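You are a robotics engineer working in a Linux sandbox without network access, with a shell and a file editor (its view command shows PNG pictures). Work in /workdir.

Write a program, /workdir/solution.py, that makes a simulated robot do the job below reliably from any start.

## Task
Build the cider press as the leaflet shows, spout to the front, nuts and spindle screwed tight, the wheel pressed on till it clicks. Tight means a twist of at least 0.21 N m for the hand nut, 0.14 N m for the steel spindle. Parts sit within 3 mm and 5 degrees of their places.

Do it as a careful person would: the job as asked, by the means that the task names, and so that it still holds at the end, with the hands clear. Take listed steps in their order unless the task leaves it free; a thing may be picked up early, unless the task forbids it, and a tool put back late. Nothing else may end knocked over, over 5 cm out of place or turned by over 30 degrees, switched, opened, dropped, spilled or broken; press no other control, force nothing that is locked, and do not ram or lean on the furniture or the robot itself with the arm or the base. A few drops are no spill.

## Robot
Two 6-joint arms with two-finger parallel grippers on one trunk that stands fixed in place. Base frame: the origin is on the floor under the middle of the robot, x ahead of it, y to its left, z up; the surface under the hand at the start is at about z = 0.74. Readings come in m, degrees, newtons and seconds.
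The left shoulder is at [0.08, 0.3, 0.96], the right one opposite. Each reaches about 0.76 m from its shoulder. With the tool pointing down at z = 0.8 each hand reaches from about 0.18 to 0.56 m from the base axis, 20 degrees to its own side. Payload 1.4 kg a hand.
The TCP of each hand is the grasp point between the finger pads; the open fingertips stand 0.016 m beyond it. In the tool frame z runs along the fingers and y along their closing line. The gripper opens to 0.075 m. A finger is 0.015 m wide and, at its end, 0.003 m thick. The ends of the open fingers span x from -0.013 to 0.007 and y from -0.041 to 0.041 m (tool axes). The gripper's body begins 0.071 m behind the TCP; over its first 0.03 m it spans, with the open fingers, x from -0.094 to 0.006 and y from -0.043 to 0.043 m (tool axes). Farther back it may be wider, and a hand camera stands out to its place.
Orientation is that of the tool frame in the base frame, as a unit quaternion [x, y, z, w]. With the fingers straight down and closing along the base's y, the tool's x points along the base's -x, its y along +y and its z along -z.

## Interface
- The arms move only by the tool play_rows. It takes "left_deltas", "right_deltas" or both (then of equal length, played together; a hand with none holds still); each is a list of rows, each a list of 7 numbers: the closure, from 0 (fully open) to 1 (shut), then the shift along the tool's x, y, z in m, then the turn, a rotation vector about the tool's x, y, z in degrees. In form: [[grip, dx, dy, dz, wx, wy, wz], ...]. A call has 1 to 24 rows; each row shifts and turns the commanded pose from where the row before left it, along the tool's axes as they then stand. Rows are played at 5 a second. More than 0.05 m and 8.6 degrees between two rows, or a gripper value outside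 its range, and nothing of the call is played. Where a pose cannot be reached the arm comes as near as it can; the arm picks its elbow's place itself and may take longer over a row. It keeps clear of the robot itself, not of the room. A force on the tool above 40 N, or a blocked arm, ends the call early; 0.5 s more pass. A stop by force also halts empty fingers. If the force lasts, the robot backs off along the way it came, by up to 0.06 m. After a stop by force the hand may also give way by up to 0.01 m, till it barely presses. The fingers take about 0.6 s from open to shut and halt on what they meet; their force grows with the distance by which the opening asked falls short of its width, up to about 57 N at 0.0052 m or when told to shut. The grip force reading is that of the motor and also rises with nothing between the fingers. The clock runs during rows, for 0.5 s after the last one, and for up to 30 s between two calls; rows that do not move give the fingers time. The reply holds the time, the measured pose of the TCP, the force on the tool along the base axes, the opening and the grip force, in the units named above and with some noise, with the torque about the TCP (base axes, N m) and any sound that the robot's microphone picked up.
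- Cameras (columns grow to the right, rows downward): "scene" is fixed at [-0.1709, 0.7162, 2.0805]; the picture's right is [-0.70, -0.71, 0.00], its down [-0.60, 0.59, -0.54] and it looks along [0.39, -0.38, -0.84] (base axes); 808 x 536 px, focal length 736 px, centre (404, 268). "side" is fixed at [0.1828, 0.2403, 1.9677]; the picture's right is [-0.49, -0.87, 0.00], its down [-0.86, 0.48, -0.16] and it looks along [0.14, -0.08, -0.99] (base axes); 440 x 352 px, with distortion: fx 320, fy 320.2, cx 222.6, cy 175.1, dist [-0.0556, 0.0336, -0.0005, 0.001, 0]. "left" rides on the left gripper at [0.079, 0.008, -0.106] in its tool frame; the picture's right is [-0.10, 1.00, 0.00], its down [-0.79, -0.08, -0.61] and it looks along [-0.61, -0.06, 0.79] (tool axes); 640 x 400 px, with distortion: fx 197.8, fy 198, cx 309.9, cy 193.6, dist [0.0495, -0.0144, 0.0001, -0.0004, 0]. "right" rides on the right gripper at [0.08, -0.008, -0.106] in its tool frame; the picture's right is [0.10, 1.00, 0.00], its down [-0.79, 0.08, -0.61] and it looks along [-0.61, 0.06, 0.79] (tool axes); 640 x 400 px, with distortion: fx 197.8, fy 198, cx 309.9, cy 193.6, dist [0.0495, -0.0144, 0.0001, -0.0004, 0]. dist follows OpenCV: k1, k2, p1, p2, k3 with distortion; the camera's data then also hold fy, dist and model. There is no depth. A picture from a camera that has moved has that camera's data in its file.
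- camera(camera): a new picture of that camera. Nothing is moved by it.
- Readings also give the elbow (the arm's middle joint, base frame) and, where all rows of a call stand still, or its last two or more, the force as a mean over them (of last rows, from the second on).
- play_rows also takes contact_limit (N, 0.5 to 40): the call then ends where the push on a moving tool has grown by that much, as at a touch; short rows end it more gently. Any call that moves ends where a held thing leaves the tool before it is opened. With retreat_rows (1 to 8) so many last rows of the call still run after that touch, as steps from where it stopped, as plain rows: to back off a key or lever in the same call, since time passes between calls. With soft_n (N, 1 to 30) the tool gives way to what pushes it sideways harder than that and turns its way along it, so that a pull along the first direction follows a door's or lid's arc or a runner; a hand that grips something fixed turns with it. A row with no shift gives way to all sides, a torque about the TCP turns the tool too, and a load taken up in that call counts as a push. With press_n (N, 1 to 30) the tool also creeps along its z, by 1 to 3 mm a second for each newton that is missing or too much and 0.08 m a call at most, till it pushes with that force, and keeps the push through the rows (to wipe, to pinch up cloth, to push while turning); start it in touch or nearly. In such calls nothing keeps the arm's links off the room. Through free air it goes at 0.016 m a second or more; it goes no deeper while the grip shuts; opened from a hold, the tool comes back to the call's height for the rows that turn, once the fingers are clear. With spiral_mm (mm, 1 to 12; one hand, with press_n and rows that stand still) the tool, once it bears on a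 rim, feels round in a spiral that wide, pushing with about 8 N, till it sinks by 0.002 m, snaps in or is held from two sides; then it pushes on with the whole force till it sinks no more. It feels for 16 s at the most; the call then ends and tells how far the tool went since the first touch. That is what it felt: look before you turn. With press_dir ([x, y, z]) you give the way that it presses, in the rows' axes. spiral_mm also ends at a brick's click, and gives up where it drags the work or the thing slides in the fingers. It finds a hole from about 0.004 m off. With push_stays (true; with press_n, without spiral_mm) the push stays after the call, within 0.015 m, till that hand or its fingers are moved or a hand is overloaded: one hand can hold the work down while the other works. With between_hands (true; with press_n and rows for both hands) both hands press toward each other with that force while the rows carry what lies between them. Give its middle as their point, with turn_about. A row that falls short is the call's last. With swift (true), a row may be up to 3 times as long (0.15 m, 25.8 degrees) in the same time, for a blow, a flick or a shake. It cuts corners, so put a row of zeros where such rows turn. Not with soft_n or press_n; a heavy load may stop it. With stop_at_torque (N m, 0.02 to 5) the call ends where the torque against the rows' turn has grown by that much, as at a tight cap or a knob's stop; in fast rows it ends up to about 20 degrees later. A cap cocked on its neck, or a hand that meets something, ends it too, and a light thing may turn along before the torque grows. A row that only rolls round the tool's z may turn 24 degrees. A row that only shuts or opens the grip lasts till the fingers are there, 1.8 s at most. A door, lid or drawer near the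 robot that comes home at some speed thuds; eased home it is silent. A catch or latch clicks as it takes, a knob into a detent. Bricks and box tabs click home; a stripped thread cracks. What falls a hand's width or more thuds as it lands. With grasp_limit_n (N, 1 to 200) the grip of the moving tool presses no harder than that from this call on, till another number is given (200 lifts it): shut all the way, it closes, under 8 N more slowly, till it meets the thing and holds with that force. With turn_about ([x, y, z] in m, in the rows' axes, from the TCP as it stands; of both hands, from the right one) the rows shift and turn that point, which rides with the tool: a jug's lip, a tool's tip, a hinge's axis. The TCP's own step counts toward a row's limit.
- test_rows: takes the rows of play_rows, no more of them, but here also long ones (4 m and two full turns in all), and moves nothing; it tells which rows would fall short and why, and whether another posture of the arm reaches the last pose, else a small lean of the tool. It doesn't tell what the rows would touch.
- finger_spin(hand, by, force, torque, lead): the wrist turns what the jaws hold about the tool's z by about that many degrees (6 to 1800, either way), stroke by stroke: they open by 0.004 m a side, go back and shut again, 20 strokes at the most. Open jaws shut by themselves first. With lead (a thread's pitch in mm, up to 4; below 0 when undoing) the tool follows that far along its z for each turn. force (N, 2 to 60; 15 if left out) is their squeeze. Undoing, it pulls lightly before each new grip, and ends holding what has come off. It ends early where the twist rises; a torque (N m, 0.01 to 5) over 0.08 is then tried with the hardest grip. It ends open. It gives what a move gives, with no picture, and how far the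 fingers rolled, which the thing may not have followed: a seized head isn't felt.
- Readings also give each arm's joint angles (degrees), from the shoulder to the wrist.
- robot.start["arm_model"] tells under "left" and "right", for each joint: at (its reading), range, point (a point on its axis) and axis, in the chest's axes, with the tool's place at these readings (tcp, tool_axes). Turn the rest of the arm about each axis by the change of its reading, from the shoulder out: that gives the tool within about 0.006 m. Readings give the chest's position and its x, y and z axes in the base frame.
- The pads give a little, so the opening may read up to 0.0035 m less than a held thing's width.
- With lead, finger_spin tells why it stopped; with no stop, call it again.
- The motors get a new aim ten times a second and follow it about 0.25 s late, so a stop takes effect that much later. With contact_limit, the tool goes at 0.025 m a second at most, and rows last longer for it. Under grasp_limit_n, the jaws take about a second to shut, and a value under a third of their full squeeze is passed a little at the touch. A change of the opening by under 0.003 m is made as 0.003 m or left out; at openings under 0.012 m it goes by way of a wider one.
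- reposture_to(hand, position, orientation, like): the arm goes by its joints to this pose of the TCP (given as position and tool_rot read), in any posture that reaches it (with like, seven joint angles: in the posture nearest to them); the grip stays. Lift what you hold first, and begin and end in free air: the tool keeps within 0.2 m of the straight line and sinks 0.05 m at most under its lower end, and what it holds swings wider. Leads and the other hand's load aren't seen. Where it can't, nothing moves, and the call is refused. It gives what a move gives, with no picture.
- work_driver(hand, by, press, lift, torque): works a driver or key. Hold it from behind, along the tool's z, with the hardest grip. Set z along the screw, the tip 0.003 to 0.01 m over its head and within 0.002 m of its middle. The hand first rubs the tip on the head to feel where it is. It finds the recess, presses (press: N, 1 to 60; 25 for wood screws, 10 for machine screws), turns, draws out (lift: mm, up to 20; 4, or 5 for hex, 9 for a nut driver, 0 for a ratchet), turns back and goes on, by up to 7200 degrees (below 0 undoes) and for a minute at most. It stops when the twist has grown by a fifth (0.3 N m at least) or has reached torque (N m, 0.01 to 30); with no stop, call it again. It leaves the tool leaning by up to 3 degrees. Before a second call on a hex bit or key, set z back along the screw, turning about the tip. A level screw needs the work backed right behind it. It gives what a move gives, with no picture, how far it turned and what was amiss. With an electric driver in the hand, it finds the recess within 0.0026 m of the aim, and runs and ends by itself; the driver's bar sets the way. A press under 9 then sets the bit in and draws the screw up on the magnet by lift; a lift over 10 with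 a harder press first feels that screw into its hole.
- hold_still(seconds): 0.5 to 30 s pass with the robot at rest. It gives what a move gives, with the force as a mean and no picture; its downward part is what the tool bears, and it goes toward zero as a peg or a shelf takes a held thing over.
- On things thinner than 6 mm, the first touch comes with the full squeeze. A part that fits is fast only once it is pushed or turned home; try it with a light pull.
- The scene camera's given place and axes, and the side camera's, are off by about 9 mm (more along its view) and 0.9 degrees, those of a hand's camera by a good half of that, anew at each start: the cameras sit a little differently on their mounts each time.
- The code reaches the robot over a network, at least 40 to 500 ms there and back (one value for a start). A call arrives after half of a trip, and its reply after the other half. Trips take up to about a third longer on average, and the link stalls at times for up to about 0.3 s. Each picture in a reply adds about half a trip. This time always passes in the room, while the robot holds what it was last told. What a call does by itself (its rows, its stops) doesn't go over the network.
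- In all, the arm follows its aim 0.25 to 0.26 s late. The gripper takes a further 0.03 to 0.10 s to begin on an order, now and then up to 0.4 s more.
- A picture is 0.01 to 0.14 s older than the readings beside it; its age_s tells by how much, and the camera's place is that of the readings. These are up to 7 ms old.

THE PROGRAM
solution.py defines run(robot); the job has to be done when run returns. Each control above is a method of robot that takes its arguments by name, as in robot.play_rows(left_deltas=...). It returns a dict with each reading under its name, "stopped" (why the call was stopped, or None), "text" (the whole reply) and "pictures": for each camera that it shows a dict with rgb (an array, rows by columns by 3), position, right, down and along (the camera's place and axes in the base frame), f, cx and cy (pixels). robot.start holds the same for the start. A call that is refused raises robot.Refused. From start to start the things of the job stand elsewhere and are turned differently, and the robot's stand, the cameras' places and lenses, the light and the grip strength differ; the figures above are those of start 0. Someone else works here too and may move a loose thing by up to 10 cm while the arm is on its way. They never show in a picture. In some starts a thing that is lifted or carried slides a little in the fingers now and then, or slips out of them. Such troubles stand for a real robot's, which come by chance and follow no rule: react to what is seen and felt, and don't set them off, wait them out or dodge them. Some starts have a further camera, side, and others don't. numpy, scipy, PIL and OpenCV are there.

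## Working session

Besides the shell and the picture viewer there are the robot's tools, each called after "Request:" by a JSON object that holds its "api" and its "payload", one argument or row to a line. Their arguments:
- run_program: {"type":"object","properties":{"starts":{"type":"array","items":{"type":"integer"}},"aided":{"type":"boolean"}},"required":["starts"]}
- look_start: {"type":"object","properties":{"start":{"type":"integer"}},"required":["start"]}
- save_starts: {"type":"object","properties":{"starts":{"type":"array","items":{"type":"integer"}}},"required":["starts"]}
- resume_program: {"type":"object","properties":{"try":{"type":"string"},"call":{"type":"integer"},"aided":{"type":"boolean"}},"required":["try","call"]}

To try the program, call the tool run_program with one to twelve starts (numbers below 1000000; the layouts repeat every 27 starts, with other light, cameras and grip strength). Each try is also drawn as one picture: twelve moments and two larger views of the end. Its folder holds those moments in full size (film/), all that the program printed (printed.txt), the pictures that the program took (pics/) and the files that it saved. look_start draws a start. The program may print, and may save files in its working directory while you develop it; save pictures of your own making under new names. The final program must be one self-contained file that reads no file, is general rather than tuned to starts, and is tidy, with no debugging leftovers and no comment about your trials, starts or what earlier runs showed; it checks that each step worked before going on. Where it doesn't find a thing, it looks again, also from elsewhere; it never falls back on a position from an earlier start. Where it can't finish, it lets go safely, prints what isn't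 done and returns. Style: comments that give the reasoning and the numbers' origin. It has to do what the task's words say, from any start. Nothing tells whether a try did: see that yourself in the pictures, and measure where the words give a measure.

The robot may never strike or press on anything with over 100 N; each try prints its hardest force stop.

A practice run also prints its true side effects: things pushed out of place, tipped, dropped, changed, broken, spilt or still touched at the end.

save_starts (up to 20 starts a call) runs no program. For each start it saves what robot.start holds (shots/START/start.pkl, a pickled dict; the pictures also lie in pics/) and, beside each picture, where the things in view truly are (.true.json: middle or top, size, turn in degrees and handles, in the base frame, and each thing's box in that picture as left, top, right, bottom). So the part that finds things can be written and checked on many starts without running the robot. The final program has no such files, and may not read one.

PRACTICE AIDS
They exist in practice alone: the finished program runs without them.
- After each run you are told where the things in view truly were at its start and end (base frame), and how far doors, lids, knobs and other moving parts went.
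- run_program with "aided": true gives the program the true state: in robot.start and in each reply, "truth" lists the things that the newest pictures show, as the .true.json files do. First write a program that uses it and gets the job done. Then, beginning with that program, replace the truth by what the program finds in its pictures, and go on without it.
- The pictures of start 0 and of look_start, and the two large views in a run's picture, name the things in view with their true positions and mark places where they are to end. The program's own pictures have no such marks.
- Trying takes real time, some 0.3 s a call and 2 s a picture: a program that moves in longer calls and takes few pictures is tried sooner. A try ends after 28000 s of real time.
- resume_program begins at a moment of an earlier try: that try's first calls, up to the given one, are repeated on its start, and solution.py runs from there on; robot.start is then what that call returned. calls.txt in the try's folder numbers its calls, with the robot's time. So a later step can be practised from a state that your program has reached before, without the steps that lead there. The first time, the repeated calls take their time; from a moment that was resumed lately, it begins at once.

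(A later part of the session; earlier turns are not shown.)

```bash
cd /workdir/dev; cat src/87_fetching.py src/90_building.py; cat full.py
```

```text
# --------------------------------------------------------------------------------------
# Getting a part into a hand with a hold that suits its seat: at once, after setting it down
# elsewhere, from the other hand, or after drawing it within reach.
# --------------------------------------------------------------------------------------

# What a second grip counts for, on top of the costs of its postures.
DETOUR = 3.0


class Fetcher(Handler):
    seats = ()

    def next_seat(self):
        return next((seat for seat in self.seats if not seat.done), None)

    def has_room(self, thing, pose, gap):
        """Whether a thing can lie at this pose: on the table, and this far from all else."""
        points = apply(pose, thing.kind.shape.cloud)
        return ((points[:, :2] @ self.table[:, :2].T + self.table[:, 2]).max() < 0.01
                and gaps_to(points, self.world.scene([thing]), gap).min() > gap)

    def stopovers(self, thing, takes, gives):
        """Seats in which a thing can wait: free slots of the ring for a stave, then places on the table with room."""
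        if thing.kind is STAVE:
            yield from (seat for seat in self.seats if seat.kind is STAVE and not any(map(seat.has, self.world.all_of(STAVE)))
                        and seat is not self.next_seat())
        spots = self.rng.uniform((0.25, -0.6, TABLE_Z), (0.6, 0.75, TABLE_Z), (1500, 3))
        # Both arms that are to work there should find it at a handy distance, about 0.36 m.
        far = sum(np.min([np.abs(size((spots - shoulder(site.arm.hand)[:3, 3])[:, :2]) - 0.36) for site in sites], 0) ** 2
                  for sites in (takes, gives))
        poses = moved(turn_z(self.rng.uniform(0, 360, len(spots))) @ thing.kind.rests[0], spots)
        order = np.argsort(far + self.rng.uniform(0, 0.01, len(spots)))
        for pose in itertools.islice((pose for pose in poses[order] if self.has_room(thing, pose, 0.02)), 30):
            yield Seat(thing.kind, self.base, scaled(inverse(self.base.pose) @ pose, 1 / MM), entry=12)

    def by_stopover(self, thing, takes, gives):
        """The best way to set a thing down for another hold: its cost, and what does it."""
        kind, scene, ways = thing.kind, self.world.scene([thing]), [(np.inf, None, None, None)]
        for stop in self.stopovers(thing, takes, gives):
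            leaves = [Site(take.arm, kind, stop.pose(), kind.rise, scene, np.isfinite(take.cost)) for take in takes]
            if any(np.isfinite(leave.cost.min()) for leave in leaves):
                onward = min((Site(give.arm, kind, stop.pose(), kind.rise, scene, np.isfinite(give.cost)).cost + give.cost).min()
                             for give in gives)
                ways += [((take.cost + leave.cost).min() + onward, take, leave, stop) for take, leave in zip(takes, leaves)]
        cost, take, leave, stop = min(ways, key=lambda way: way[0])

        def do():
            self.take(thing, take, (take.cost + leave.cost).argmin())
            self.set_down(thing, stop)

        return cost + DETOUR, do

    def set_down(self, thing, seat):
        arm = thing.holder
        self.carry_to(thing, seat)
        if seat in self.seats:
            self.insert(thing, seat)
            self.let_go(thing, seat)
            thing.seated = False
            return
        self.look_at_held(thing)
        arm.follow(arm.line(seat.pose(-0.002) @ inverse(thing.pose)), 0.12, free=False)
        off = (thing.place() - seat.pose())[:3, 3]
        if off[2] > 0.006:
            raise Trouble(f"the {thing.kind.name} did not come down to the table")
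        self.world.put(thing, moved(seat.pose(), off * [1, 1, 0]), SET_DOWN if lean_of(seat.pose()) < 5 else ROLLING)
        self.back_off(arm)
        self.look(arm)

    def offers(self, thing, take, give):
        """Promising ways to hold a thing out to the other hand: a rough cost, the hold, and the posture."""
        (grips, holds), giver, count = holds_of(thing.kind), take.arm, 60
        seconds = self.rng.permutation(np.argsort(give.cost)[:min(np.isfinite(give.cost).sum(), 150)])[:60]
        wanted = (thing.kind.alike[self.rng.integers(thing.kind.turns, size=(2, len(seconds)))] @ holds[seconds]).reshape(-1, 4, 4)
        body, scene = (-0.02, 0, -0.08, 1), self.world.scene([thing])
        for grip, _ in itertools.product(thing.kind.grips, range(5)):
            first = np.where(grips == grip, take.cost + self.rng.uniform(0, 3, len(holds)), np.inf).argmin()
            if grips[first] is grip and np.isfinite(take.cost[first]):
                tools = leaning(self.rng.uniform((0.3, -0.1, 0.98), (0.44, 0.1, 1.12), (count, 3)),
                                -SIDE[giver.hand] * self.rng.uniform(10, 100, count), self.rng.uniform(30, 110, count),
                                self.rng.uniform(-110, 110, count))
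                joints, carried = giver.joints_to(tools), (thing.kind.shape, inverse(holds[first]))
                # The hands' bodies need room, and the part's weight should not swing it between the pads.
                crowded = 12 * np.exp(-(size(wanted @ body - holds[first] @ body) / 0.1) ** 2)
                others = strain(joints_for(give.arm.hand, (tools @ carried[1])[:, None] @ wanted))
                lever = np.cross(apply(carried[1], thing.kind.shape.middle), tools[:, 2, :3])[:, 1]
                own = take.cost[first] + strain(joints) + 150 * thing.kind.mass * np.abs(lever)
                rough = own + (others + crowded + np.tile(give.cost[seconds], 2)).min(1)
                k = rough.argmin()
                if np.isfinite(rough[k]) and clearance(giver, joints[[k]], grip.width, scene, 0.02, carried)[0] > 1:
                    yield rough[k], own[k], take, first, joints[k], give

    def by_hand(self, thing, takes, gives):
        """The best way to pass a thing from one hand to the other: its cost, and what does it."""
        kind, (grips, holds), best = thing.kind, holds_of(thing.kind), (np.inf,)
        offers = [offer for take in takes for give in gives if take.arm is not give.arm
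                  for offer in self.offers(thing, take, give)]
        for _, own, take, first, joints, give in sorted(offers, key=lambda offer: offer[0])[:40]:
            pose = take.arm.tool(joints) @ inverse(holds[first])
            if own + give.cost.min() < best[0]:
                cost = own + self.meeting(thing, pose, take.arm, joints, grips[first], give)[0]
                best = min(best, (cost, take, first, pose, give), key=lambda way: way[0])

        def do():
            _, take, first, pose, give = best
            giver = take.arm
            self.take(thing, take, first)
            turn = kind.alike[size(to_step(thing.pose @ kind.alike @ holds[first])[:, 3:]).argmin()]
            self.park(give.arm)
            self.go(giver, giver.joints_to(pose @ inverse(thing.pose @ turn)))
            self.look_at_held(thing)
            cost, retake, second = self.meeting(thing, thing.place(), giver, giver.joints, giver.grip, give)
            if not np.isfinite(cost):
                raise Trouble(f"the other hand cannot get at the {kind.name}")
            self.take(thing, retake, second)

        return best[0] + DETOUR, do

    def meeting(self, thing, pose, giver, joints, grip, give):
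        """Cost, site and hold for taking a thing out of a hand, which has to open and draw back afterwards."""
        scene = self.world.scene([thing]) + giver.outline(joints, grip.width) + giver.outline(joints, grip.opening)[:1] \
            + giver.outline(giver.joints_to(giver.tool(joints) @ shift(z=-STANDOFF)), grip.opening)
        retake = Site(give.arm, thing.kind, pose, 0, scene, np.isfinite(give.cost))
        costs = retake.cost + give.cost
        return costs.min(), retake, costs.argmin()

    def draw_near(self, thing):
        """Draw a ring that is out of reach toward a shoulder, with the shut fingers laid over its near wall."""
        arm = min(self.arms, key=lambda arm: size(thing.middle() - shoulder(arm.hand)[:3, 3]))
        scene, heading, count = self.world.scene([thing]), heading_to(arm.hand, thing.middle()), 600
        pulls = [-length * turn_z(heading + aside)[:3, 0] for length in (0.11, 0.08, 0.05) for aside in (0, -15, 15, -30, 30)]
        pull = next((pull for pull in pulls if all(self.has_room(thing, moved(thing.pose, part * pull), 0.008)
                                                  for part in (0.5, 0.75, 1))), None)
        if pull is None or thing.kind not in (RING, HOOP):
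            raise NoWay(f"the {thing.kind.name} is out of reach")
        top = TABLE_Z + 2 * thing.kind.shape.half[2]
        # The fingertips go 12 mm past the wall's inner edge, so that they sink a little behind it.
        tip = np.r_[(thing.middle() + 0.04 * unit(pull))[:2], top - 0.002]
        tilts = self.rng.uniform(40, 68, count)
        tools = leaning(tip, heading + self.rng.uniform(-15, 15, count), tilts, self.rng.uniform(-110, 110, count)) \
            @ shift(z=-FINGER[0, 0] * MM)
        costs = 0.1 * tilts
        for by in (-0.004 * UP, 0.025 * UP, pull - 0.004 * UP):
            joints = arm.joints_to(moved(tools, by))
            costs = costs + strain(joints) + np.where(clearance(arm, joints, 0, scene) > 0.8, 0, np.inf)
        if not np.isfinite(costs.min()):
            raise NoWay(f"the {thing.kind.name} is out of reach")
        hook = inverse(thing.pose) @ tools[costs.argmin()]
        self.report("hook tilt %.0f cost %.1f" % (tilts[costs.argmin()], costs.min()), None, None, arm)
        self.park(self.world.other(arm))
        self.go(arm, arm.joints_to(moved(thing.pose @ hook, 0.025 * UP)), 0)
        self.look(arm)
        arm.follow(arm.line(thing.pose @ hook), 0.15, free=False)
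        start, tool = thing.pose, arm.tool()
        arm.push(np.linspace(1, 3, 4))
        arm.follow(arm.line(moved(tool, pull), tool), 0.2, free=False, press=3)
        drawn = (arm.tool() - tool)[:3, 3] * [1, 1, 0]
        arm.follow(arm.line(moved(arm.tool(), 0.04 * UP)), 0.3, free=False)
        self.world.put(thing, moved(start, drawn), (0.012, 0.012, 0.0001, 0.05, 0.05, 12))
        self.look(arm)

    def put_aside(self, thing):
        """Set a held thing down wherever it can be."""
        take, kind, scene = InHand(thing), thing.kind, self.world.scene([thing])
        for stop in self.stopovers(thing, [take], [take]):
            if np.isfinite(Site(take.arm, kind, stop.pose(), kind.rise, scene, np.isfinite(take.cost)).cost.min()):
                return self.set_down(thing, stop)
        raise NoWay(f"there is no place to set the {kind.name} down")

    def site_of(self, thing, seat, arm, chosen=None):
        """Where an arm takes a thing.  One that is in its seat already is only just lifted."""
        if thing.holder is arm:
            return InHand(thing)
        rise = 0.002 if seat.has(thing) else thing.kind.rise
        return Site(arm, thing.kind, thing.pose, rise, self.world.scene([thing]), chosen)

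    def missed_later(self, things, seat):
        """For each of some like things, what it costs to fill the other seats of their kind without it."""
        later = [other for other in self.seats if other.kind is seat.kind and other is not seat and not other.done]
        if len(things) == 1 or not later:
            return dict.fromkeys(things, 0)
        takes, table = np.array([[self.site_of(thing, seat, arm).cost for arm in self.arms] for thing in things]), []
        for k, other in enumerate(later):
            scene = self.world.scene() + [(seat.kind.shape, before.pose()) for before in [seat] + later[:k]]
            # The later a seat comes, the fewer things will still stand in each other's way.
            table.append(self.costs_to(other, takes, scene) * 0.85 ** (k + 1))
        tables = [np.delete(table, k, 1) for k in range(len(things))]
        return {thing: rest[linear_sum_assignment(rest)].sum() for thing, rest in zip(things, tables)}

    def costs_to(self, seat, takes, scene):
        """The cost of bringing each of some things to a seat, given that of taking it for each arm and hold."""
        gives = np.array([seat.site(arm, scene).cost for arm in self.arms])
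        return np.minimum((takes + gives).min((1, 2)), min(gives.min(), 100) + 3 * DETOUR)

    def fetch(self, things, seat):
        """Take one of these like things with a hold that suits the seat.  Returns it."""
        kind, later = things[0].kind, self.missed_later(things, seat)
        for _ in range(5):
            arms = [things[0].holder] if things[0].holder else self.arms
            gives = [seat.site(arm, self.world.scene(things[:len(things) == 1])) for arm in self.arms]
            gives, ways = [give for give in gives if np.isfinite(give.cost.min())], [(np.inf, np.inf, None, None)]
            if not gives:
                raise NoWay(f"the place of the {kind.name} is out of reach")
            for thing, give in itertools.product(things, [give for give in gives if give.arm in arms]):
                take = self.site_of(thing, seat, give.arm, np.isfinite(give.cost))
                # After a mishap another hold may do better; one that has just failed is the last choice.
                costs = take.cost + give.cost + self.rng.uniform(0, min(seat.failures, 3), len(take.cost))
                costs += 3 * AWKWARD * (thing.holder is not None and seat.failures % 2 == 0)
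                ways.append((costs.min() + later[thing], costs.min(), thing,
                             functools.partial(self.take, thing, take, costs.argmin())))
            _, cost, thing, do = min(ways, key=lambda way: way[0])
            self.report("direct %s %.1f" % (kind.name, cost), None, None, self.arms[0])
            if cost > AWKWARD and not (seat.has(things[0]) and np.isfinite(cost)):
                sites = {thing: [self.site_of(thing, seat, arm) for arm in arms] for thing in things}
                handy = min(things, key=lambda thing: min(site.cost.min() for site in sites[thing]) + later[thing])
                takes = [site for site in sites[handy] if np.isfinite(site.cost.min())]
                detours = (self.by_hand, self.by_stopover) if kind in (STAVE, BEAM) else (self.by_stopover, self.by_hand)
                for detour in detours if takes else ():
                    other = detour(handy, takes, gives)
                    self.report("%s %.1f" % (detour.__name__, other[0]), None, None, self.arms[0])
                    if other[0] < cost:
                        (cost, do), thing = other, handy
                    if np.isfinite(cost):
                        break
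                if np.isinf(cost):
                    thing, do = handy, functools.partial(self.put_aside if handy.holder else self.draw_near, handy)
            seat.thing, things = thing, [thing]
            do()
            if thing.holder is not None:
                return thing
        raise NoWay(f"no hold was found for the {kind.name}")
# --------------------------------------------------------------------------------------
# The job, step by step as on the leaflet.
# --------------------------------------------------------------------------------------

# A part with this much play or more is set onto the axis of the press by sight.
ROOMY = 0.0009
# How many mishaps one part may have before the job is given up.
PATIENCE = 10


class Builder(Screwer):
    def plan(self):
        """The seats in the leaflet's order.  Heights follow from the parts' sizes, the lead-ins from their edges."""
        base = self.base
        pan, ring, hoop, beam, spindle = (self.world.all_of(kind)[0] for kind in (PAN, RING, HOOP, BEAM, SPINDLE))
        # The hoop takes the top 12 mm of the staves.
        hoop_z = SLOT_FLOOR + STAVE_TOP - 12
        return [Seat(PAN, base, shift(z=PLATE_TOP), entry=9, free=2, play=2),
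                Seat(RING, pan, shift(z=PAN_FLOOR), entry=8, free=2.5, play=0.9),
                *(Seat(STAVE, ring, turn_z(45 * k) @ shift(60.4, 0, SLOT_FLOOR) @ turn_z(90), entry=16, free=8, sway=2)
                  for k in range(8)),
                Seat(HOOP, ring, shift(z=hoop_z), entry=12, free=3, play=3),
                Seat(RAM, hoop, shift(z=BOSS_TOP - PAN_FLOOR - hoop_z), entry=101, free=3, play=3),
                Seat(BEAM, base, shift(z=SHOULDER_Z) @ turn_z(90), entry=ROD_TOP - SHOULDER_Z, free=3),
                # A nut slides 10.5 mm down its rod before it bites, the spindle 25.5 mm down its hole.
                *(Seat(NUT, base, shift(0, y, ROD_TOP - 10.5), entry=10.5, spins=True,
                       thread=Thread(1.25, SHOULDER_Z + BEAM_TOP, 0.21)) for y in (-ROD_Y, ROD_Y)),
                Seat(SPINDLE, beam, shift(z=BEAM_TOP - 25.5), entry=25.5, free=5, spins=True,
                     thread=Thread(1.75, PLATE_TOP + BOSS_TOP + RAM_TOP + 1, 0.14)),
                Seat(WHEEL, spindle, shift(z=66.7), entry=11.6, free=3, spins=True)]

    def order_staves(self):
        """Sort the staves' seats so that none bars the way to a later one.

        The order is found from its end: last comes the seat that is easiest with all the others filled.
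        """
        seats = [seat for seat in self.seats if seat.kind is STAVE]
        first = self.seats.index(seats[0])
        takes = np.array([[self.site_of(stave, seats[0], arm).cost for arm in self.arms] for stave in self.world.all_of(STAVE)])
        while seats:
            last = min(seats, key=lambda seat: self.costs_to(
                seat, takes, self.world.scene() + [(STAVE.shape, other.pose()) for other in seats if other is not seat]).mean())
            seats.remove(last)
            self.seats[first + len(seats)] = last
        self.report(" ".join("%d" % (round(yaw_of(seat.relative) / 45 - 2) % 8) for seat in self.seats if seat.kind is STAVE), None, None, self.arms[0])

    def true_up(self, thing):
        """Take a seated part again and centre it, if it has come to rest near the 3 mm that are allowed."""
        seat = next(seat for seat in self.seats if seat.thing is thing)
        for _ in range(2):
            if size(self.off_axis(thing.pose)) > 0.0018:
                self.fetch([thing], seat)
                self.centre(thing, seat)
                self.let_go(thing, seat)

    def fit(self, seat):
        """Bring a part into its seat, from whatever state an earlier mishap has left it in."""
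        if seat.thing is None or not (seat.thing.seated and seat.has(seat.thing)):
            loose = [each for each in self.world.all_of(seat.kind) if not each.seated]
            thing = self.fetch([each for each in loose if each.holder or seat.has(each)][:1] or loose, seat)
            if not seat.has(thing):
                thing.holder.sounds = ""
                self.carry_to(thing, seat)
                self.insert(thing, seat)
            if seat.play >= ROOMY:
                self.centre(thing, seat)
            if seat.kind is WHEEL:
                self.press_home(thing)
            self.let_go(thing, seat)
        if seat.thread:
            self.screw(seat.thing, seat.thread, seat.failures)
        if seat.kind is RAM:
            self.true_up(seat.on)
        if seat.play >= ROOMY:
            self.true_up(seat.thing)
        if seat.kind is RING:
            self.order_staves()
        seat.done = True

    def recover(self):
        """Find out what the hands still hold, and get them clear."""
        for arm in self.arms:
            thing = arm.held
            arm.note(arm.robot.hold_still(seconds=1))
            if thing is not None and arm.is_empty():
                below = moved(thing.kind.rests[0], thing.middle() * [1, 1, 0] + TABLE_Z * UP)
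                self.world.put(thing, below, ROLLING)
                thing.lost = True
            if not self.is_parked(arm):
                self.get_clear(arm)

    def look_for_strays(self):
        """Find the things that pictures have not shown in their places.  Staves are loose till the hoop is on."""
        hoop, = self.world.all_of(HOOP)
        for thing in self.world.things:
            loose = not thing.seated or (thing.kind is STAVE and not hoop.seated)
            if thing.holder is None and thing is not self.base and (thing.lost or (loose and thing.misses > 1)):
                self.find(thing)
        for seat in self.seats:
            seat.done = seat.done and seat.thing.seated

    def build(self):
        troubled = False
        while seat := self.next_seat():
            try:
                if troubled:
                    self.recover()
                self.look_for_strays()
                self.fit(seat := self.next_seat())
                troubled = False
            except Trouble as trouble:
                print(f"While fitting the {seat.kind.name}: {trouble}.")
                troubled, seat.failures = True, seat.failures + (3 if isinstance(trouble, NoWay) else 1)
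                if seat.failures > PATIENCE:
                    raise

    def leave(self):
        """Put down what is still held, and take the hands away."""
        for arm in self.arms:
            with contextlib.suppress(Trouble):
                if arm.held is not None:
                    self.put_aside(arm.held)
            with contextlib.suppress(Trouble):
                self.park(arm)


def run(robot):
    builder = Builder(robot)
    try:
        builder.survey()
        builder.seats = builder.plan()
        builder.build()
        print("The cider press is built.")
    except (Trouble, robot.Refused) as trouble:
        left = [seat.kind.name for seat in builder.seats if not seat.done]
        print(f"Given up: {trouble}.  Not done: {', '.join(left) or 'all of it'}.")
    builder.leave()
"""Dev harness round the whole job: snapshots after every seat, truth beside the estimates."""
from devrun import *
NAMES={'pan':'juice pan','ring':'slotted ring','stave':'oak stave','hoop':'top hoop','ram':'wooden ram','beam':'cross beam','nut':'hand nut','spindle':'steel spindle'}
def near_truth(b,thing):
    rb=b.arms[0].robot;T=[t for t in (rb.last or {}).get('truth',[]) if t['name']==NAMES.get(thing.kind.name)]
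    if not T: return None
    t=min(T,key=lambda t:size(np.array(t['centre'])-thing.middle()));return np.round(np.array(t['centre'])*1e3).astype(int).tolist(),t.get('yaw')
_fit=Builder.fit
def fit(b,seat):
    rb=b.arms[0].robot;k=b.seats.index(seat);print('-- fit',k,seat.kind.name,'call',rb.n,'t',rb.t,flush=True)
    _fit(b,seat)
    print('++ done',k,seat.kind.name,'fails',seat.failures,'at',mm(to_step(inverse(b.base.pose)@seat.thing.pose)),'truth',near_truth(b,seat.thing));snap(b,'s%02d'%k)
Builder.fit=fit
_recover=Builder.recover
def recover(b):
    snap(b,'t%04d'%b.arms[0].robot.n);_recover(b)
Builder.recover=recover
_take=Handler.take
def take(b,thing,site,hold):
    grips,holds=holds_of(thing.kind);print('    take',thing.kind.name,site.arm.hand,'grip',hold//240,'tilt %.0f'%lean_of(thing.place()@holds[hold]@turn_x(180)),'at',thing.middle().round(3),near_truth(b,thing));_take(b,thing,site,hold)
Handler.take=take
def go_on(b,rb,f=None):
    t=time.time()
    try:
        if f: f(b)
        if not b.seats:
            b.survey();b.seats=b.plan()
            print('survey',' '.join('%s%s'%(x.kind.name,'?'*bool(x.lost))+str((x.middle()[:2]*1e3).round().astype(int)) for x in b.world.things if x.kind is not STAVE));snap(b,'survey')
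        b.build();print('BUILT')
    except Exception: traceback.print_exc(file=sys.stdout)
    try: b.leave()
    except Exception: traceback.print_exc(file=sys.stdout)
    print('RESULT done',sum(s.done for s in getattr(b,'seats',[])),'failures',[(k,s.kind.name,s.failures) for k,s in enumerate(getattr(b,'seats',[])) if s.failures],'time %.0f wait %.0f robot %.0f calls %d'%(time.time()-t,rb.wait,rb.t,rb.n))
def logged(do):
    """all prints go to log.txt; only troubles and the result are printed"""
    import resource
    with open('log.txt','w',buffering=1) as f,contextlib.redirect_stdout(f): do()
    L=open('log.txt').read().splitlines();out=[]
    for l in L:
        if l.startswith(('While','!!','RESULT','BUILT','Given')) or 'Error' in l:
            l=l.replace('While fitting the ','').replace('stopped None','').replace('play_rows ','')[:110]
            if not out or out[-1]!=l: out.append(l)
    print(' | '.join(out[:5]+['...']+out[-3:] if len(out)>9 else out),'rss',resource.getrusage(0).ru_maxrss//1024)
def whole(robot):
    rb=Proxy(robot);logged(lambda:go_on(Builder(rb),rb))
def resume(robot,run,name,f=None):
    rb=Proxy(robot);b=restore(rb,run,name);b.world.rng=b.rng;logged(lambda:go_on(b,rb,f))
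```

```bash
cd /workdir; cat dev/devrun.py; cat dev/sh.py | head -60; grep -n "fit 1[3-6]\|While\|done 1[3-6]" runs/037_start184/log.txt | head -60
```

```text
"""Development harness: counts calls, saves states for offline replay and for resume_program."""
import sys,time,pickle,copyreg,os,glob,traceback
sys.path.insert(0,'/workdir');sys.path.insert(0,'/workdir/dev')
import numpy as np,cv2
np.set_printoptions(precision=2,suppress=True,linewidth=200)
import sol
from sol import *
Thing.on=None
KINDS={k.name:k for k in vars(sol).values() if isinstance(k,Kind)}
def kind_named(n): return KINDS[n]
copyreg.pickle(Kind,lambda k:(kind_named,(k.name,)))
_si=Shape.__init__
Shape.__init__=lambda s,solids:_si(s,[(c if c.ndim==3 else c.reshape(2,-1,3),a,b) for c,a,b in solids])
copyreg.pickle(Shape,lambda s:(Shape,(s.solids,)))
class Proxy:
    def __init__(s,robot): s.robot=robot;s.n=0;s.start=robot.start;s.Refused=robot.Refused;s.truth={};s.t=0;s.wait=0;s.last=None
    def __getattr__(s,name):
        if name.startswith('__'): raise AttributeError(name)
        def call(**kw):
            t=time.time();s.n+=1;r=getattr(s.robot,name)(**kw);s.wait+=time.time()-t;s.t=r.get('t',s.t)
            if name=='camera': s.last=r
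            if r.get('heard') or r.get('stopped'): print('!! call',s.n,name,'heard',r.get('heard'),'stopped',r.get('stopped'))
            return r
        return call
    def __reduce__(s): return (int,(s.n,))
def save(obj,name):
    with open(name,'wb') as f: pickle.dump(obj,f)
def strip(arm_list):
    for a in arm_list: a.reply={k:v for k,v in a.reply.items() if k!='pictures'}
VERBOSE=[1]
_absorb=World.absorb
def absorb(self,shot,*a,**k):
    rb=shot.arm.robot
    if isinstance(rb,Proxy):
        if not hasattr(shot,'n'): shot.n=rb.n;shot.truth=(rb.last or {}).get('truth')
        strip(self.arms);os.makedirs('st',exist_ok=True);rgb=shot.picture.rgb;shot.picture.rgb=None
        if not os.path.exists('st/%04d.pkl'%shot.n): save((self,shot),'st/%04d.pkl'%shot.n)
        shot.picture.rgb=rgb
    t=time.process_time();cam=shot.arm.camera(shot.joints);r=_absorb(self,shot,*a,**k)
    if VERBOSE[0]:
        d=to_step(inverse(cam)@shot.picture.pose)
        print('  #%s %s cam %.1fmm %.2f° (%.1fs)'%(getattr(shot,'n','?'),shot.arm.hand[0],size(d[:3])*1e3,size(d[3:]),time.process_time()-t),' '.join('%s%s%d/%d'%(x.kind.name[:3],'*' if x.holder else '',x.match*100,x.points) for x in self.things if x.points>7 and (VERBOSE[0]>1 or x.holder or not x.confirmed() or x.kind is BASE)))
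    return r
World.absorb=absorb
_shot=Shot.__init__
def shot_init(self,arm,other):
    _shot(self,arm,other)
    if isinstance(arm.robot,Proxy): self.n=arm.robot.n;self.truth=(arm.robot.last or {}).get('truth')
Shot.__init__=shot_init
def rundir(run): return sorted(glob.glob(f'/workdir/runs/{run}')or glob.glob(f'/workdir/runs/{run}*'))[-1] if not run.startswith('/') else run
def picfile(run,n):
    run=rundir(run)
    fs=sorted((f for f in glob.glob(f'{run}/pics/*.png') if not os.path.basename(f).startswith('000')),key=lambda f:int(os.path.basename(f).split('_')[0]))
    cs=[int(l.split()[0]) for l in open(f'{run}/calls.txt') if l.split()[-1]=='camera']
    st=[int(os.path.basename(f)[:4]) for f in sorted(glob.glob(f'{run}/st/*.pkl'))]
    if n not in cs or st[-1]!=cs[-1]: cs=st
    return fs[cs.index(n)-len(cs)]
def load(run,n):
    """(world, shot) as they were before picture n was absorbed"""
    run=rundir(run)
    w,s=pickle.load(open(f'{run}/st/%04d.pkl'%n,'rb'))
    w.rng=getattr(w,'rng',np.random.default_rng(0));upgrade(w)
    s.picture.rgb=cv2.imread(picfile(run,n))[...,::-1].copy();s.picture.gains=np.ones(3,np.float32)
    return w,s
def draw(w,shot,scale=2,crop=None,extra=(),gamma=.8):
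    pic=shot.picture;scene=w.scene()+list(extra);n=len(scene);scene+=shot.aim()
    rgb=pic.rgb*pic.gains;im=np.clip((rgb[...,::-1]/np.percentile(rgb,90))**gamma*220,0,255).astype(np.uint8);im=cv2.resize(im,None,fx=scale,fy=scale,interpolation=cv2.INTER_CUBIC)
    for k in range(n+1):
        e=Edges(pic,scene,k)
        for (u,v),su in zip((e.pixels+.5)*scale-.5,e.sure):
            cv2.circle(im,(int(round(u*8)),int(round(v*8))),5,(0,255,0) if su else (255,255,0),-1,cv2.LINE_AA,3)
    if crop is not None: im=im[int(crop[1]*scale):int(crop[3]*scale),int(crop[0]*scale):int(crop[2]*scale)]
    return im
def show(run,ns,scale=1.5,crop=(60,0,580,260),cols=2,fit=True,out='/workdir/tmp/a.png'):
    from montage import montage
    ims=[]
    for n in ns:
        w,s=load(run,n)
        if fit: w.absorb(s)
        ims.append(draw(w,s,scale,crop))
    cv2.imwrite(out,montage(ims,cols,labels=ns))
import json
def offline_shot(f,arm,other=None):
    d=json.load(open(f[:-4]+'.json'));d['rgb']=cv2.imread(f)[...,::-1]
    s=Shot.__new__(Shot);s.arm=arm;s.picture=Picture(d);s.joints=joints_for(arm.hand,s.picture.pose@inverse(arm.mount));s.width=75;s.other=[] if other is None else other.outline()
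    return s
# ---- snapshots for resume_program, and traces
GRIPS={id(g):(k.name,i) for k in KINDS.values() for i,g in enumerate(k.grips)}
def grip_named(k,i): return KINDS[k].grips[min(i,len(KINDS[k].grips)-1)]
copyreg.pickle(Grip,lambda g:(grip_named,GRIPS[id(g)]))
def snap(b,name):
    rb=b.arms[0].robot;strip(b.arms);os.makedirs('snap',exist_ok=True);save(b,'snap/%s.pkl'%name);print('== snap',name,'call',rb.n,'t',rb.t)
def restore(rb,run,name):
    b=pickle.load(open(rundir(run)+'/snap/%s.pkl'%name,'rb'));rb.n=b.arms[0].robot
    for a in b.arms: a.robot=rb
    upgrade(b.world)
    return b
def upgrade(w):
    for a in w.arms:
        if a.drag.shape[1]==4: a.drag,a.drag_cov=USUAL_DRAG.copy(),DRAG_SPREAD[:,:,None]**2*np.eye(6)
    if len(w.arms[0].errors)==30:
        for a in w.arms:
            a.errors=np.r_[a.errors,np.zeros(6)];w.slots[a]=np.r_[w.slots[a],w.play_slots[a]]
            m=joints_for(a.hand,a.read);a.joints=m-PLAY*np.tanh((a.command-m)/.12)
def mm(step): return '[%s | %s]'%(' '.join('%.1f'%v for v in step[:3]*1e3),' '.join('%.1f'%v for v in step[3:]))
def force(arm):
    r=arm.reply;return np.array(r.get(arm.hand+'_mean force',r[arm.hand+'_force']))
def rel(thing,seat): return to_step(inverse(shift(*seat.pose()[:3,3]))@thing.place()@inverse(moved(seat.pose(),-seat.pose()[:3,3])))
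def tell(tag,thing,seat,arm=None):
    arm=arm or thing.holder;print('   ',tag,arm.robot.n,mm(rel(thing,seat)) if seat else '','F',force(arm).round(1),'w%.1f'%(arm.width*1e3),'m%d/%d'%(thing.match*100,thing.points) if thing else '',arm.reply.get('heard',''),arm.reply.get('stopped') or '',flush=True)
def truth(b,name):
    rb=b.arms[0].robot;return [(np.round(np.array(t['centre'])*1e3).astype(int).tolist(),t.get('yaw')) for t in (rb.last or {}).get('truth',[]) if name in t['name']] or [None]
FOLLOW=[]
_follow=Arm.follow
def follow(self,stops,*a,**k):
    if not isinstance(self.robot,Proxy): return _follow(self,stops,*a,**k)
    j0=self.joints.copy();m0=joints_for(self.hand,self.read);g=np.array(stops[-1]);lead={w:self.aim(g,w)-g+w*k.get('urge',0) for w in (1,-1)};last=g-(np.array(stops[-2]) if len(stops)>1 else j0)
    try: return _follow(self,stops,*a,**k)
    finally:
        FOLLOW.append(dict(n=self.robot.n,hand=self.hand,j0=j0,m0=m0,goal=np.array(stops[-1]),j1=self.joints.copy(),m1=joints_for(self.hand,self.read),lead=lead,a=a,k=k,stops=len(stops),last=last,held=self.held and self.held.kind.name,F=force(self)))
        if len(FOLLOW)%10==0: save(FOLLOW,'follow.pkl')
Arm.follow=follow
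Bench.report=lambda b,tag,th,seat,arm=None:tell(tag,th,seat,arm)
from devrun import *
VERBOSE[0]=0
import argparse
p=argparse.ArgumentParser();p.add_argument('run');p.add_argument('ns',type=int,nargs='+');p.add_argument('-s',type=float,default=1.5);p.add_argument('-c',type=int,nargs=4,default=(60,0,580,260));p.add_argument('-n',type=int,default=2);p.add_argument('--raw',action='store_true');p.add_argument('--nofit',action='store_true')
a=p.parse_args()
if a.raw:
    from montage import montage
    ims=[cv2.resize(cv2.imread(picfile(a.run,n))[a.c[1]:a.c[3],a.c[0]:a.c[2]],None,fx=a.s,fy=a.s,interpolation=cv2.INTER_CUBIC) for n in a.ns]
    cv2.imwrite('/workdir/tmp/a.png',montage(ims,a.n,labels=a.ns))
else: show(a.run,a.ns,a.s,a.c,a.n,not a.nofit)
153:While fitting the ring: the ring is not where it was.
446:-- fit 13 nut call 785 t 1258.3
550:++ done 13 nut fails 0 at [0.3 -121.5 187.6 | 0.3 -0.2 -17.5] truth ([595, -22, 936], -85.0)
552:-- fit 14 nut call 1049 t 1799.8
657:++ done 14 nut fails 0 at [0.9 122.4 187.4 | -0.9 -0.5 -140.9] truth ([595, 222, 936], 151.0)
659:-- fit 15 spindle call 1309 t 2294.5
788:While fitting the spindle: the spindle did not get tight.
790:-- fit 15 spindle call 1750 t 3104.4
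835:While fitting the spindle: the spindle did not get tight.
837:-- fit 15 spindle call 1902 t 3382.0
880:While fitting the spindle: the spindle did not get tight.
882:-- fit 15 spindle call 2051 t 3655.2
923:While fitting the spindle: the spindle did not get tight.
925:-- fit 15 spindle call 2182 t 3899.0
968:While fitting the spindle: the spindle did not get tight.
970:-- fit 15 spindle call 2335 t 4174.6
1015:While fitting the spindle: the spindle did not get tight.
1017:-- fit 15 spindle call 2490 t 4458.8
1062:While fitting the spindle: the spindle did not get tight.
1064:-- fit 15 spindle call 2650 t 4748.4
1109:While fitting the spindle: the spindle did not get tight.
1111:-- fit 15 spindle call 2812 t 5040.6
1154:While fitting the spindle: the spindle did not get tight.
1156:-- fit 15 spindle call 2959 t 5308.9
1199:++ done 15 spindle fails 9 at [1.8 -0.4 151.4 | -0.6 -0.3 -142.0] truth ([594, 99, 930], -135.0)
1201:-- fit 16 wheel call 3100 t 5563.7
1223:While fitting the wheel: the left arm was stopped: stopped in row 3 (left hand): the arm was blocked; the commanded pose is now the measured one.
1225:-- fit 16 wheel call 3144 t 5632.6
1240:While fitting the wheel: the left arm was stopped: stopped in row 3 (left hand): the arm was blocked; the commanded pose is now the measured one.
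1242:-- fit 16 wheel call 3166 t 5662.7
1266:While fitting the wheel: the left arm was stopped: stopped in row 3 (left hand): the arm was blocked; the commanded pose is now the measured one.
1268:-- fit 16 wheel call 3220 t 5753.7
1284:While fitting the wheel: the left arm was stopped: stopped in row 3 (left hand): the arm was blocked; the commanded pose is now the measured one.
1286:-- fit 16 wheel call 3245 t 5787.2
1310:While fitting the wheel: the left arm was stopped: stopped in row 3 (left hand): the arm was blocked; the commanded pose is now the measured one.
1312:-- fit 16 wheel call 3296 t 5874.5
1327:While fitting the wheel: the left arm was stopped: stopped in row 3 (left hand): the arm was blocked; the commanded pose is now the measured one.
1329:-- fit 16 wheel call 3325 t 5915.4
1362:While fitting the wheel: the left arm was stopped: stopped in row 3 (left hand): the arm was blocked; the commanded pose is now the measured one.
1364:-- fit 16 wheel call 3386 t 6018.8
1378:While fitting the wheel: the left arm was stopped: stopped in row 3 (left hand): the arm was blocked; the commanded pose is now the measured one.
1380:-- fit 16 wheel call 3404 t 6044.9
1405:While fitting the wheel: the left arm was stopped: stopped in row 3 (left hand): the arm was blocked; the commanded pose is now the measured one.
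1407:-- fit 16 wheel call 3453 t 6126.8
1424:While fitting the wheel: the left arm was stopped: stopped in row 3 (left hand): the arm was blocked; the commanded pose is now the measured one.
1426:-- fit 16 wheel call 3480 t 6167.6
1451:While fitting the wheel: the left arm was stopped: stopped in row 3 (left hand): the arm was blocked; the commanded pose is now the measured one.
1476:RESULT done 16 failures [(1, 'ring', 1), (15, 'spindle', 9), (16, 'wheel', 11)] time 6886 wait 6483 robot 6268 calls 3538
```

```bash
cd /workdir; sed -n 659,835p runs/037_start184/log.txt | cut -c1-170 | grep -v "^  #" | head -120; sed -n 1156,1242p runs/037_start184/log.txt | cut -c1-170
```

```text
-- fit 15 spindle call 1309 t 2294.5
    direct spindle 4.5 1309  F [-0.6  0.5 -0.5] w45.8   
    take spindle right grip 1 tilt 177 at [ 0.42 -0.42  0.75] ([411, -426, 751], -105.0)
    hover 1346 [-0.5 0.6 29.1 | 0.3 -0.3 -0.1] F [ 0.3 -0.3 -0.4] w28.8 m89/64  
    down 1347 [-2.5 2.2 22.2 | -0.2 0.1 -0.1] F [ 0.8  0.3 -1. ] w28.8 m89/64  
    down 1348 [-2.5 1.8 4.8 | -0.0 -0.1 0.4] F [-0.2 -0.4 -1.8] w28.8 m89/64  
    look 1349 [-1.2 0.3 4.9 | -0.1 0.1 0.5] F [-0.2 -0.4 -1.8] w28.8 m89/38  
    left 1352 [-0.4 -0.5 0.6 | -0.7 0.8 0.1] F [ 1.  -0.7 -0.1] w41.6 m91/58  
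    strokes left 60 tilt 53 1363  F [-0.4 -0.3 -1. ] w45.8 m87/133  
    turn 0 60.0 0.00 11.5 1365  F [ 0.4 -0.3  1.4] w25.4 m87/133  
    turn 1 61.3 0.03 11.2 1372  F [-1.1  0.4  0.7] w25.2 m90/133  
    turn 2 60.6 0.03 11.0 1379  F [1.3 0.  1.9] w25.2 m81/133  
    turn 3 60.8 0.04 10.7 1386  F [-0.9 -0.5  0.3] w25.2 m87/133  
    turn 4 61.1 -0.05 10.3 1394  F [0.3 0.1 0.7] w25.4 m87/131  
    turn 5 60.4 0.00 10.1 1402  F [-0.3 -0.4 -0.5] w25.2 m87/132  
    turn 6 61.3 0.02 9.8 1410  F [-0.3 -0.5 -0.7] w25.2 m88/132  
    turn 7 61.1 0.02 9.5 1417  F [-0.9  0.2 -0.2] w25.2 m90/132  
    turn 8 61.4 0.08 9.2 1425  F [ 0.2 -0.4 -1.1] w25.2 m85/128  
    turn 9 61.3 0.01 9.0 1433  F [-0.1  0.   0.2] w25.2 m83/129  
    turn 10 61.3 0.03 8.7 1441  F [ 2.5 -1.  -0.3] w25.4 m86/129  
    turn 11 61.1 0.03 8.4 1448  F [ 0.9 -0.4  0.4] w25.2 m82/129  
    turn 12 60.8 -0.01 8.2 1455  F [-0.4 -0.8 -1. ] w25.2 m87/129  
    turn 13 60.9 0.03 7.8 1463  F [-0.8  0.7  0.9] w25.2 m91/126  
    turn 14 61.6 0.06 7.5 1471  F [ 1.  -1.   0.2] w25.2 m86/129  
    turn 15 61.3 -0.04 7.2 1478  F [-1.7  0.   0.2] w25.2 m86/133  
    turn 16 60.7 0.03 7.0 1486  F [0.6 0.8 0.1] w25.2 m87/135  
    turn 17 60.9 0.05 6.9 1494  F [-0.2 -0.3 -0.5] w25.4 m86/132  
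    turn 18 60.4 0.01 6.6 1500  F [ 1.5 -0.9  0.2] w25.2 m81/130  
    turn 19 61.5 0.04 6.3 1508  F [ 0.2 -0.5  0.6] w25.2 m84/132  
    turn 20 59.9 0.04 6.0 1514  F [ 0.5 -0.7  0.2] w25.2 m85/135  
    turn 21 60.2 -0.04 5.7 1520  F [-0.3 -0.8 -0.7] w25.2 m80/133  
    turn 22 61.2 0.00 5.5 1527  F [ 0.3 -1.1 -0.6] w25.4 m82/133  
    turn 23 60.7 0.03 5.2 1534  F [0.  0.4 0. ] w25.2 m78/133  
    turn 24 60.8 -0.01 4.8 1542  F [-0.3 -0.8 -0.4] w25.2 m84/136  
    turn 25 61.1 0.01 4.5 1549  F [ 0.7 -0.2  0. ] w25.4 m82/133  
    turn 26 60.8 0.02 4.2 1556  F [ 0.3 -0.2 -0.2] w25.2 m82/134  
    turn 27 60.7 0.02 4.0 1563  F [1.6 0.3 0.3] w25.2 m85/135  
    turn 28 61.1 -0.01 3.7 1570  F [-0.1 -1.1  0.2] w25.4 m80/136  
    turn 29 61.3 0.00 3.4 1577  F [-1.1 -0.4 -0.1] w25.4 m84/135  
    turn 30 60.1 0.00 3.2 1585  F [-0.9  0.5  0.8] w25.2 m86/136  
    turn 31 61.0 0.00 3.0 1592  F [-0.9  0.7  0.7] w25.2 m82/138  
    turn 32 61.1 0.04 2.6 1600  F [ 0.6  0.1 -0.1] w25.2 m83/135  
    turn 33 60.9 0.05 2.4 1608  F [-1.1  0.1 -0.6] w25.2 m85/134  
    turn 34 59.9 0.01 2.1 1614  F [-0.2 -0.7  0.3] w25.2 m85/134  
    turn 35 61.7 0.22 1.8 1621  F [-0.3 -0.3  0.9] w25.2 m82/134  
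    turn 36 60.9 0.02 1.5 1628  F [-0.1 -0.6 -0.2] w25.4 m82/135  
    turn 37 59.5 0.03 1.5 1635  F [ 1.3 -1.5 -0.2] w25.4 m85/135  
    turn 38 59.5 0.13 1.5 1641  F [ 1.4 -1.4 -0.5] w25.2 m85/135  
    turn 39 59.7 0.04 1.4 1647  F [ 1.  -1.  -0.4] w25.4 m88/135  
    turn 40 59.5 0.07 1.4 1654  F [ 3.8 -1.3 -0.1] w25.2 m84/133  
    turn 41 59.5 0.04 1.5 1662  F [ 2.7 -1.4  0. ] w25.2 m83/135  
    turn 42 59.4 0.09 1.5 1669  F [ 2.3 -1.  -0.2] w25.2 m83/134  
    turn 43 59.2 0.09 1.5 1676  F [ 2.5 -1.4  0.5] w25.4 m85/134  
    turn 44 59.2 0.03 1.5 1683  F [ 2.3 -2.  -0.6] w25.4 m83/134  
    turn 45 60.5 0.05 1.5 1690  F [ 2.  -1.   0.2] w25.6 m81/133  
    turn 46 59.8 0.09 1.4 1696  F [ 1.3 -0.8 -0.2] w25.2 m82/135  
    turn 47 59.6 0.08 1.5 1704  F [ 0.1 -0.6 -0.2] w25.4 m81/132  
    turn 48 60.5 0.10 1.4 1710  F [ 2.8 -1.3 -0.7] w25.2 m77/135  
    turn 49 59.9 0.01 1.4 1716  F [ 0.8 -0.3 -0.8] w25.6 m82/134  
    turn 50 60.4 0.02 1.4 1723  F [ 1.  -0.1  0.1] w25.4 m77/135  
    turn 51 59.5 0.02 1.5 1729  F [ 2.3 -0.8 -0.8] w25.4 m85/133  
    turn 52 59.9 0.04 1.4 1735  F [0.5 0.3 0.6] w25.6 m80/135  
    turn 53 59.7 0.06 1.5 1741  F [ 2.4 -1.1 -0.7] w25.4 m81/134  
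While fitting the spindle: the spindle did not get tight.
== snap t1745 call 1745 t 3094.8
-- fit 15 spindle call 1750 t 3104.4
    strokes left 60 tilt 57 1763  F [-0.2  0.  -1.7] w44.4 m86/136  
    turn 0 60.0 0.05 1.5 1765  F [ 2.  -0.3  0.1] w25.4 m86/136  
    turn 1 60.3 0.06 1.5 1773  F [ 3.3 -2.6  0.4] w25.2 m85/138  
    turn 2 59.9 0.03 1.5 1779  F [ 1.3 -1.2  0.7] w25.4 m83/136  
    turn 3 60.4 0.03 1.5 1786  F [ 2.2 -1.2 -0.1] w25.4 m84/137  
    turn 4 59.9 0.03 1.5 1792  F [ 0.3 -0.1  0.5] w25.4 m86/136  
    turn 5 60.0 0.13 1.5 1798  F [ 2.1 -2.7  0.5] w25.2 m84/138  
    turn 6 59.7 0.04 1.5 1804  F [ 0.8 -1.3  0.1] w25.4 m86/137  
    turn 7 59.4 0.04 1.5 1812  F [ 2.3 -1.3  0. ] w25.6 m84/138  
    turn 8 59.7 0.09 1.5 1818  F [ 2.8 -2.1 -0.6] w25.2 m84/139  
    turn 9 60.2 0.04 1.5 1824  F [ 2.2 -0.4  0.5] w25.4 m86/136  
    turn 10 59.4 0.05 1.5 1832  F [0.7 0.1 0. ] w25.4 m85/135  
    turn 11 59.5 0.08 1.5 1839  F [-0.2 -1.9 -0.5] w25.4 m81/136  
    turn 12 59.6 0.10 1.5 1845  F [ 1.6 -2.8  0.5] w25.2 m82/137  
    turn 13 59.8 0.10 1.5 1851  F [ 2.3 -2.7  0.7] w25.2 m83/137  
    turn 14 59.9 0.09 1.5 1857  F [ 0.2 -1.  -0.4] w25.4 m80/136  
    turn 15 60.0 0.06 1.4 1863  F [ 0.7 -0.9  0.2] w25.4 m82/137  
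    turn 16 59.4 0.10 1.5 1870  F [-0.3 -0.1 -0.2] w25.6 m85/137  
    turn 17 58.8 0.13 1.5 1877  F [ 1.9 -2.5  0.7] w25.2 m85/138  
    turn 18 59.9 0.06 1.4 1885  F [ 1.2 -0.1 -0.2] w25.6 m81/137  
    turn 19 59.8 0.11 1.5 1891  F [ 2.5 -1.7  0.2] w25.4 m83/137  
While fitting the spindle: the spindle did not get tight.
-- fit 15 spindle call 2959 t 5308.9
  #2962 l cam 1.4mm 0.13° (0.2s) bas100/78
  #2966 l cam 0.6mm 0.11° (0.2s) bas100/75
  #2969 l cam 0.3mm 0.08° (0.2s) bas100/81 ram39/48
    strokes left 60 tilt 51 2975  F [-0.5 -0.4 -0.4] w44.0 m79/131  
    turn 0 60.0 0.13 1.3 2977  F [ 0.5 -2.1 -0.9] w25.4 m79/131  
  #2981 l cam 0.4mm 0.16° (0.2s) bas100/77 ram44/49
    turn 1 60.4 0.15 1.1 2984  F [ 2.  -2.1  0.3] w25.2 m84/133  
  #2988 l cam 0.8mm 0.13° (0.2s) bas100/78
    turn 2 60.2 0.11 1.1 2990  F [ 3.  -1.4  1.1] w25.2 m83/132  
  #2994 l cam 0.4mm 0.08° (0.2s) bas98/83
    turn 3 59.7 0.14 1.2 2997  F [ 1.1 -0.8 -0.2] w25.4 m86/130  
  #3001 l cam 0.9mm 0.13° (0.2s) bas100/74
    turn 4 59.8 0.20 1.0 3004  F [ 5.8 -5.1  0.6] w24.8 m85/128  
  #3008 l cam 0.6mm 0.08° (0.2s) bas100/78
    turn 5 60.1 0.10 1.1 3010  F [ 4.6 -3.1  0.4] w25.2 m80/132  
  #3014 l cam 0.7mm 0.04° (0.2s) bas98/79 ram40/50
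    turn 6 59.8 0.14 1.0 3016  F [ 1.1 -2.3 -0.2] w25.2 m91/131  
  #3020 l cam 0.3mm 0.06° (0.2s) bas100/80
    turn 7 60.1 0.16 1.0 3022  F [ 1.3 -1.6 -0.1] w25.2 m88/129  
  #3026 l cam 0.7mm 0.17° (0.2s) bas100/76 ram41/48
    turn 8 60.5 0.12 0.9 3028  F [-0.1 -1.3  0.2] w25.2 m86/133  
  #3032 l cam 0.4mm 0.06° (0.2s) bas100/74
    turn 9 60.6 0.21 0.9 3036  F [ 4.9 -3.9  1.2] w25.0 m88/133  
  #3040 l cam 0.4mm 0.06° (0.2s) bas100/79
    turn 10 59.9 0.15 0.9 3042  F [ 2.5 -2.5  0.4] w25.2 m85/130  
  #3046 l cam 0.1mm 0.05° (0.2s) bas100/81 ram44/49
    turn 11 60.2 0.16 1.1 3048  F [ 1.5 -3.2 -0.3] w25.2 m83/129  
  #3052 l cam 0.3mm 0.02° (0.2s) bas98/79
    turn 12 59.5 0.13 1.1 3054  F [ 0.4 -1.9 -1.4] w25.2 m90/131  
  #3058 l cam 0.3mm 0.06° (0.2s) bas100/80 ram40/49
    turn 13 60.3 0.27 1.1 3060  F [ 5.6 -5.1  0.2] w25.2 m81/133  
  #3064 l cam 0.2mm 0.06° (0.2s) bas100/78
    turn 14 59.7 0.31 1.0 3066  F [ 4.1 -4.6  0.2] w25.0 m87/131  
  #3070 l cam 1.4mm 0.21° (0.2s) bas100/78 ram42/49
    turn 15 60.5 0.20 0.9 3074  F [ 1.6 -1.9  0.4] w25.2 m87/131  
  #3078 l cam 1.2mm 0.17° (0.2s) bas100/76
    turn 16 60.4 0.27 1.0 3081  F [ 4.  -4.1  0. ] w25.0 m88/130  
  #3085 l cam 0.2mm 0.08° (0.1s) bas100/77
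    turn 17 60.3 0.15 0.9 3088  F [ 1.2 -2.5 -0.2] w25.2 m87/132  
  #3092 l cam 0.9mm 0.10° (0.1s) bas100/79
    turn 18 10.0 1.15 0.9 3096  F [ 1.8 -3.4  1.4] w25.8 m82/129  
  #3100 l cam 1.2mm 0.25° (0.1s) bas100/69 sta0/8
++ done 15 spindle fails 9 at [1.8 -0.4 151.4 | -0.6 -0.3 -142.0] truth ([594, 99, 930], -135.0)
== snap s15 call 3100 t 5563.7
-- fit 16 wheel call 3100 t 5563.7
    direct wheel 1.1 3100  F [-1.3  0.4  0. ] w43.8   
    take wheel left grip 3 tilt 48 at [0.56 0.62 0.75] None
  #3103 l cam 0.4mm 0.36° (0.1s) 
  #3105 l cam 0.8mm 0.11° (0.1s) 
  #3107 l cam 0.7mm 0.10° (0.1s) 
  #3111 l cam 0.2mm 0.10° (0.1s) whe*81/80
  #3115 l cam 0.7mm 0.18° (0.2s) bas96/29 ram40/22 whe*86/75
  #3119 l cam 0.9mm 0.10° (0.2s) bas100/27 sta20/15 whe*87/73
  #3123 l cam 0.2mm 0.05° (0.2s) bas93/29 sta41/17 whe*85/77
  #3128 l cam 0.3mm 0.15° (0.1s) bas96/28 sta22/22 whe*85/76
    hover 3128 [-0.2 -0.6 15.7 | 0.3 -0.4 -0.7] F [ 0.2 -1.  -1.4] w24.6 m85/76  
    down 3129 [0.4 0.5 11.9 | 0.3 -0.1 -0.7] F [-1.3  0.4 -0.5] w24.6 m85/76  
    down 3130 [-0.2 -1.1 11.8 | -0.3 -0.6 0.0] F [ 1.1 -0.7  1.3] w24.6 m85/76  
  #3131 l cam 0.6mm 0.16° (0.2s) bas100/29 whe*86/76
    look 3131 [0.3 -0.3 12.1 | -0.2 -0.1 0.1] F [ 1.1 -0.7  1.3] w24.6 m86/76  
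  #3135 l cam 0.5mm 0.08° (0.2s) bas100/31 whe*83/67 spi31/16
    look 3135 [-2.2 -0.2 0.6 | -0.3 -0.7 0.4] F [-0.8  0.8 -1.1] w24.6 m83/67  
    press 4 3136  F [0.  0.1 1.1] w24.6 m83/67  
    press 8 3137  F [0.8 0.  9.5] w24.6 m83/67  
    press 12 3138  F [ 0.4 -0.3 11.6] w24.6 m83/67  
!! call 3139 play_rows heard None stopped stopped in row 3 (left hand): the arm was blocked; the commanded pose is now the measured one
While fitting the wheel: the left arm was stopped: stopped in row 3 (left hand): the arm was blocked; the commanded pose is now the measured one.
== snap t3140 call 3140 t 5625.4
-- fit 16 wheel call 3144 t 5632.6
    direct wheel 0.9 3144  F [-1.1  0.9 -1. ] w24.6   
    take wheel left grip 3 tilt 45 at [0.6  0.1  0.99] None
  #3147 l cam 0.2mm 0.16° (0.1s) bas100/27 whe*89/83
  #3152 l cam 0.3mm 0.01° (0.2s) bas100/28 whe*91/82
  #3154 l cam 0.4mm 0.04° (0.2s) bas100/28 whe*86/83
    hover 3154 [-1.1 0.2 15.9 | -0.6 -0.3 -0.6] F [ 0.8 -0.8 -0.9] w24.6 m86/83  
    down 3155 [-2.4 0.6 10.7 | -0.3 0.2 -0.6] F [ 0.2  0.3 -0.6] w24.6 m86/83  
    down 3156 [-1.9 -1.5 1.0 | -0.0 0.3 -0.2] F [-0.3  0.1 -0.3] w24.6 m86/83  
  #3157 l cam 0.9mm 0.24° (0.2s) bas100/31 whe*87/70
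    look 3157 [-1.4 -0.3 0.7 | -0.3 -0.2 -0.0] F [-0.3  0.1 -0.3] w24.6 m87/70  
    press 4 3158  F [ 0.9 -0.3  2.9] w24.6 m87/70  
    press 8 3159  F [-0.8 -0.1  5.7] w24.6 m87/70  
    press 12 3160  F [-0.1 -0.2  9.4] w24.6 m87/70  
!! call 3161 play_rows heard None stopped stopped in row 3 (left hand): the arm was blocked; the commanded pose is now the measured one
While fitting the wheel: the left arm was stopped: stopped in row 3 (left hand): the arm was blocked; the commanded pose is now the measured one.
== snap t3162 call 3162 t 5655.2
-- fit 16 wheel call 3166 t 5662.7
```

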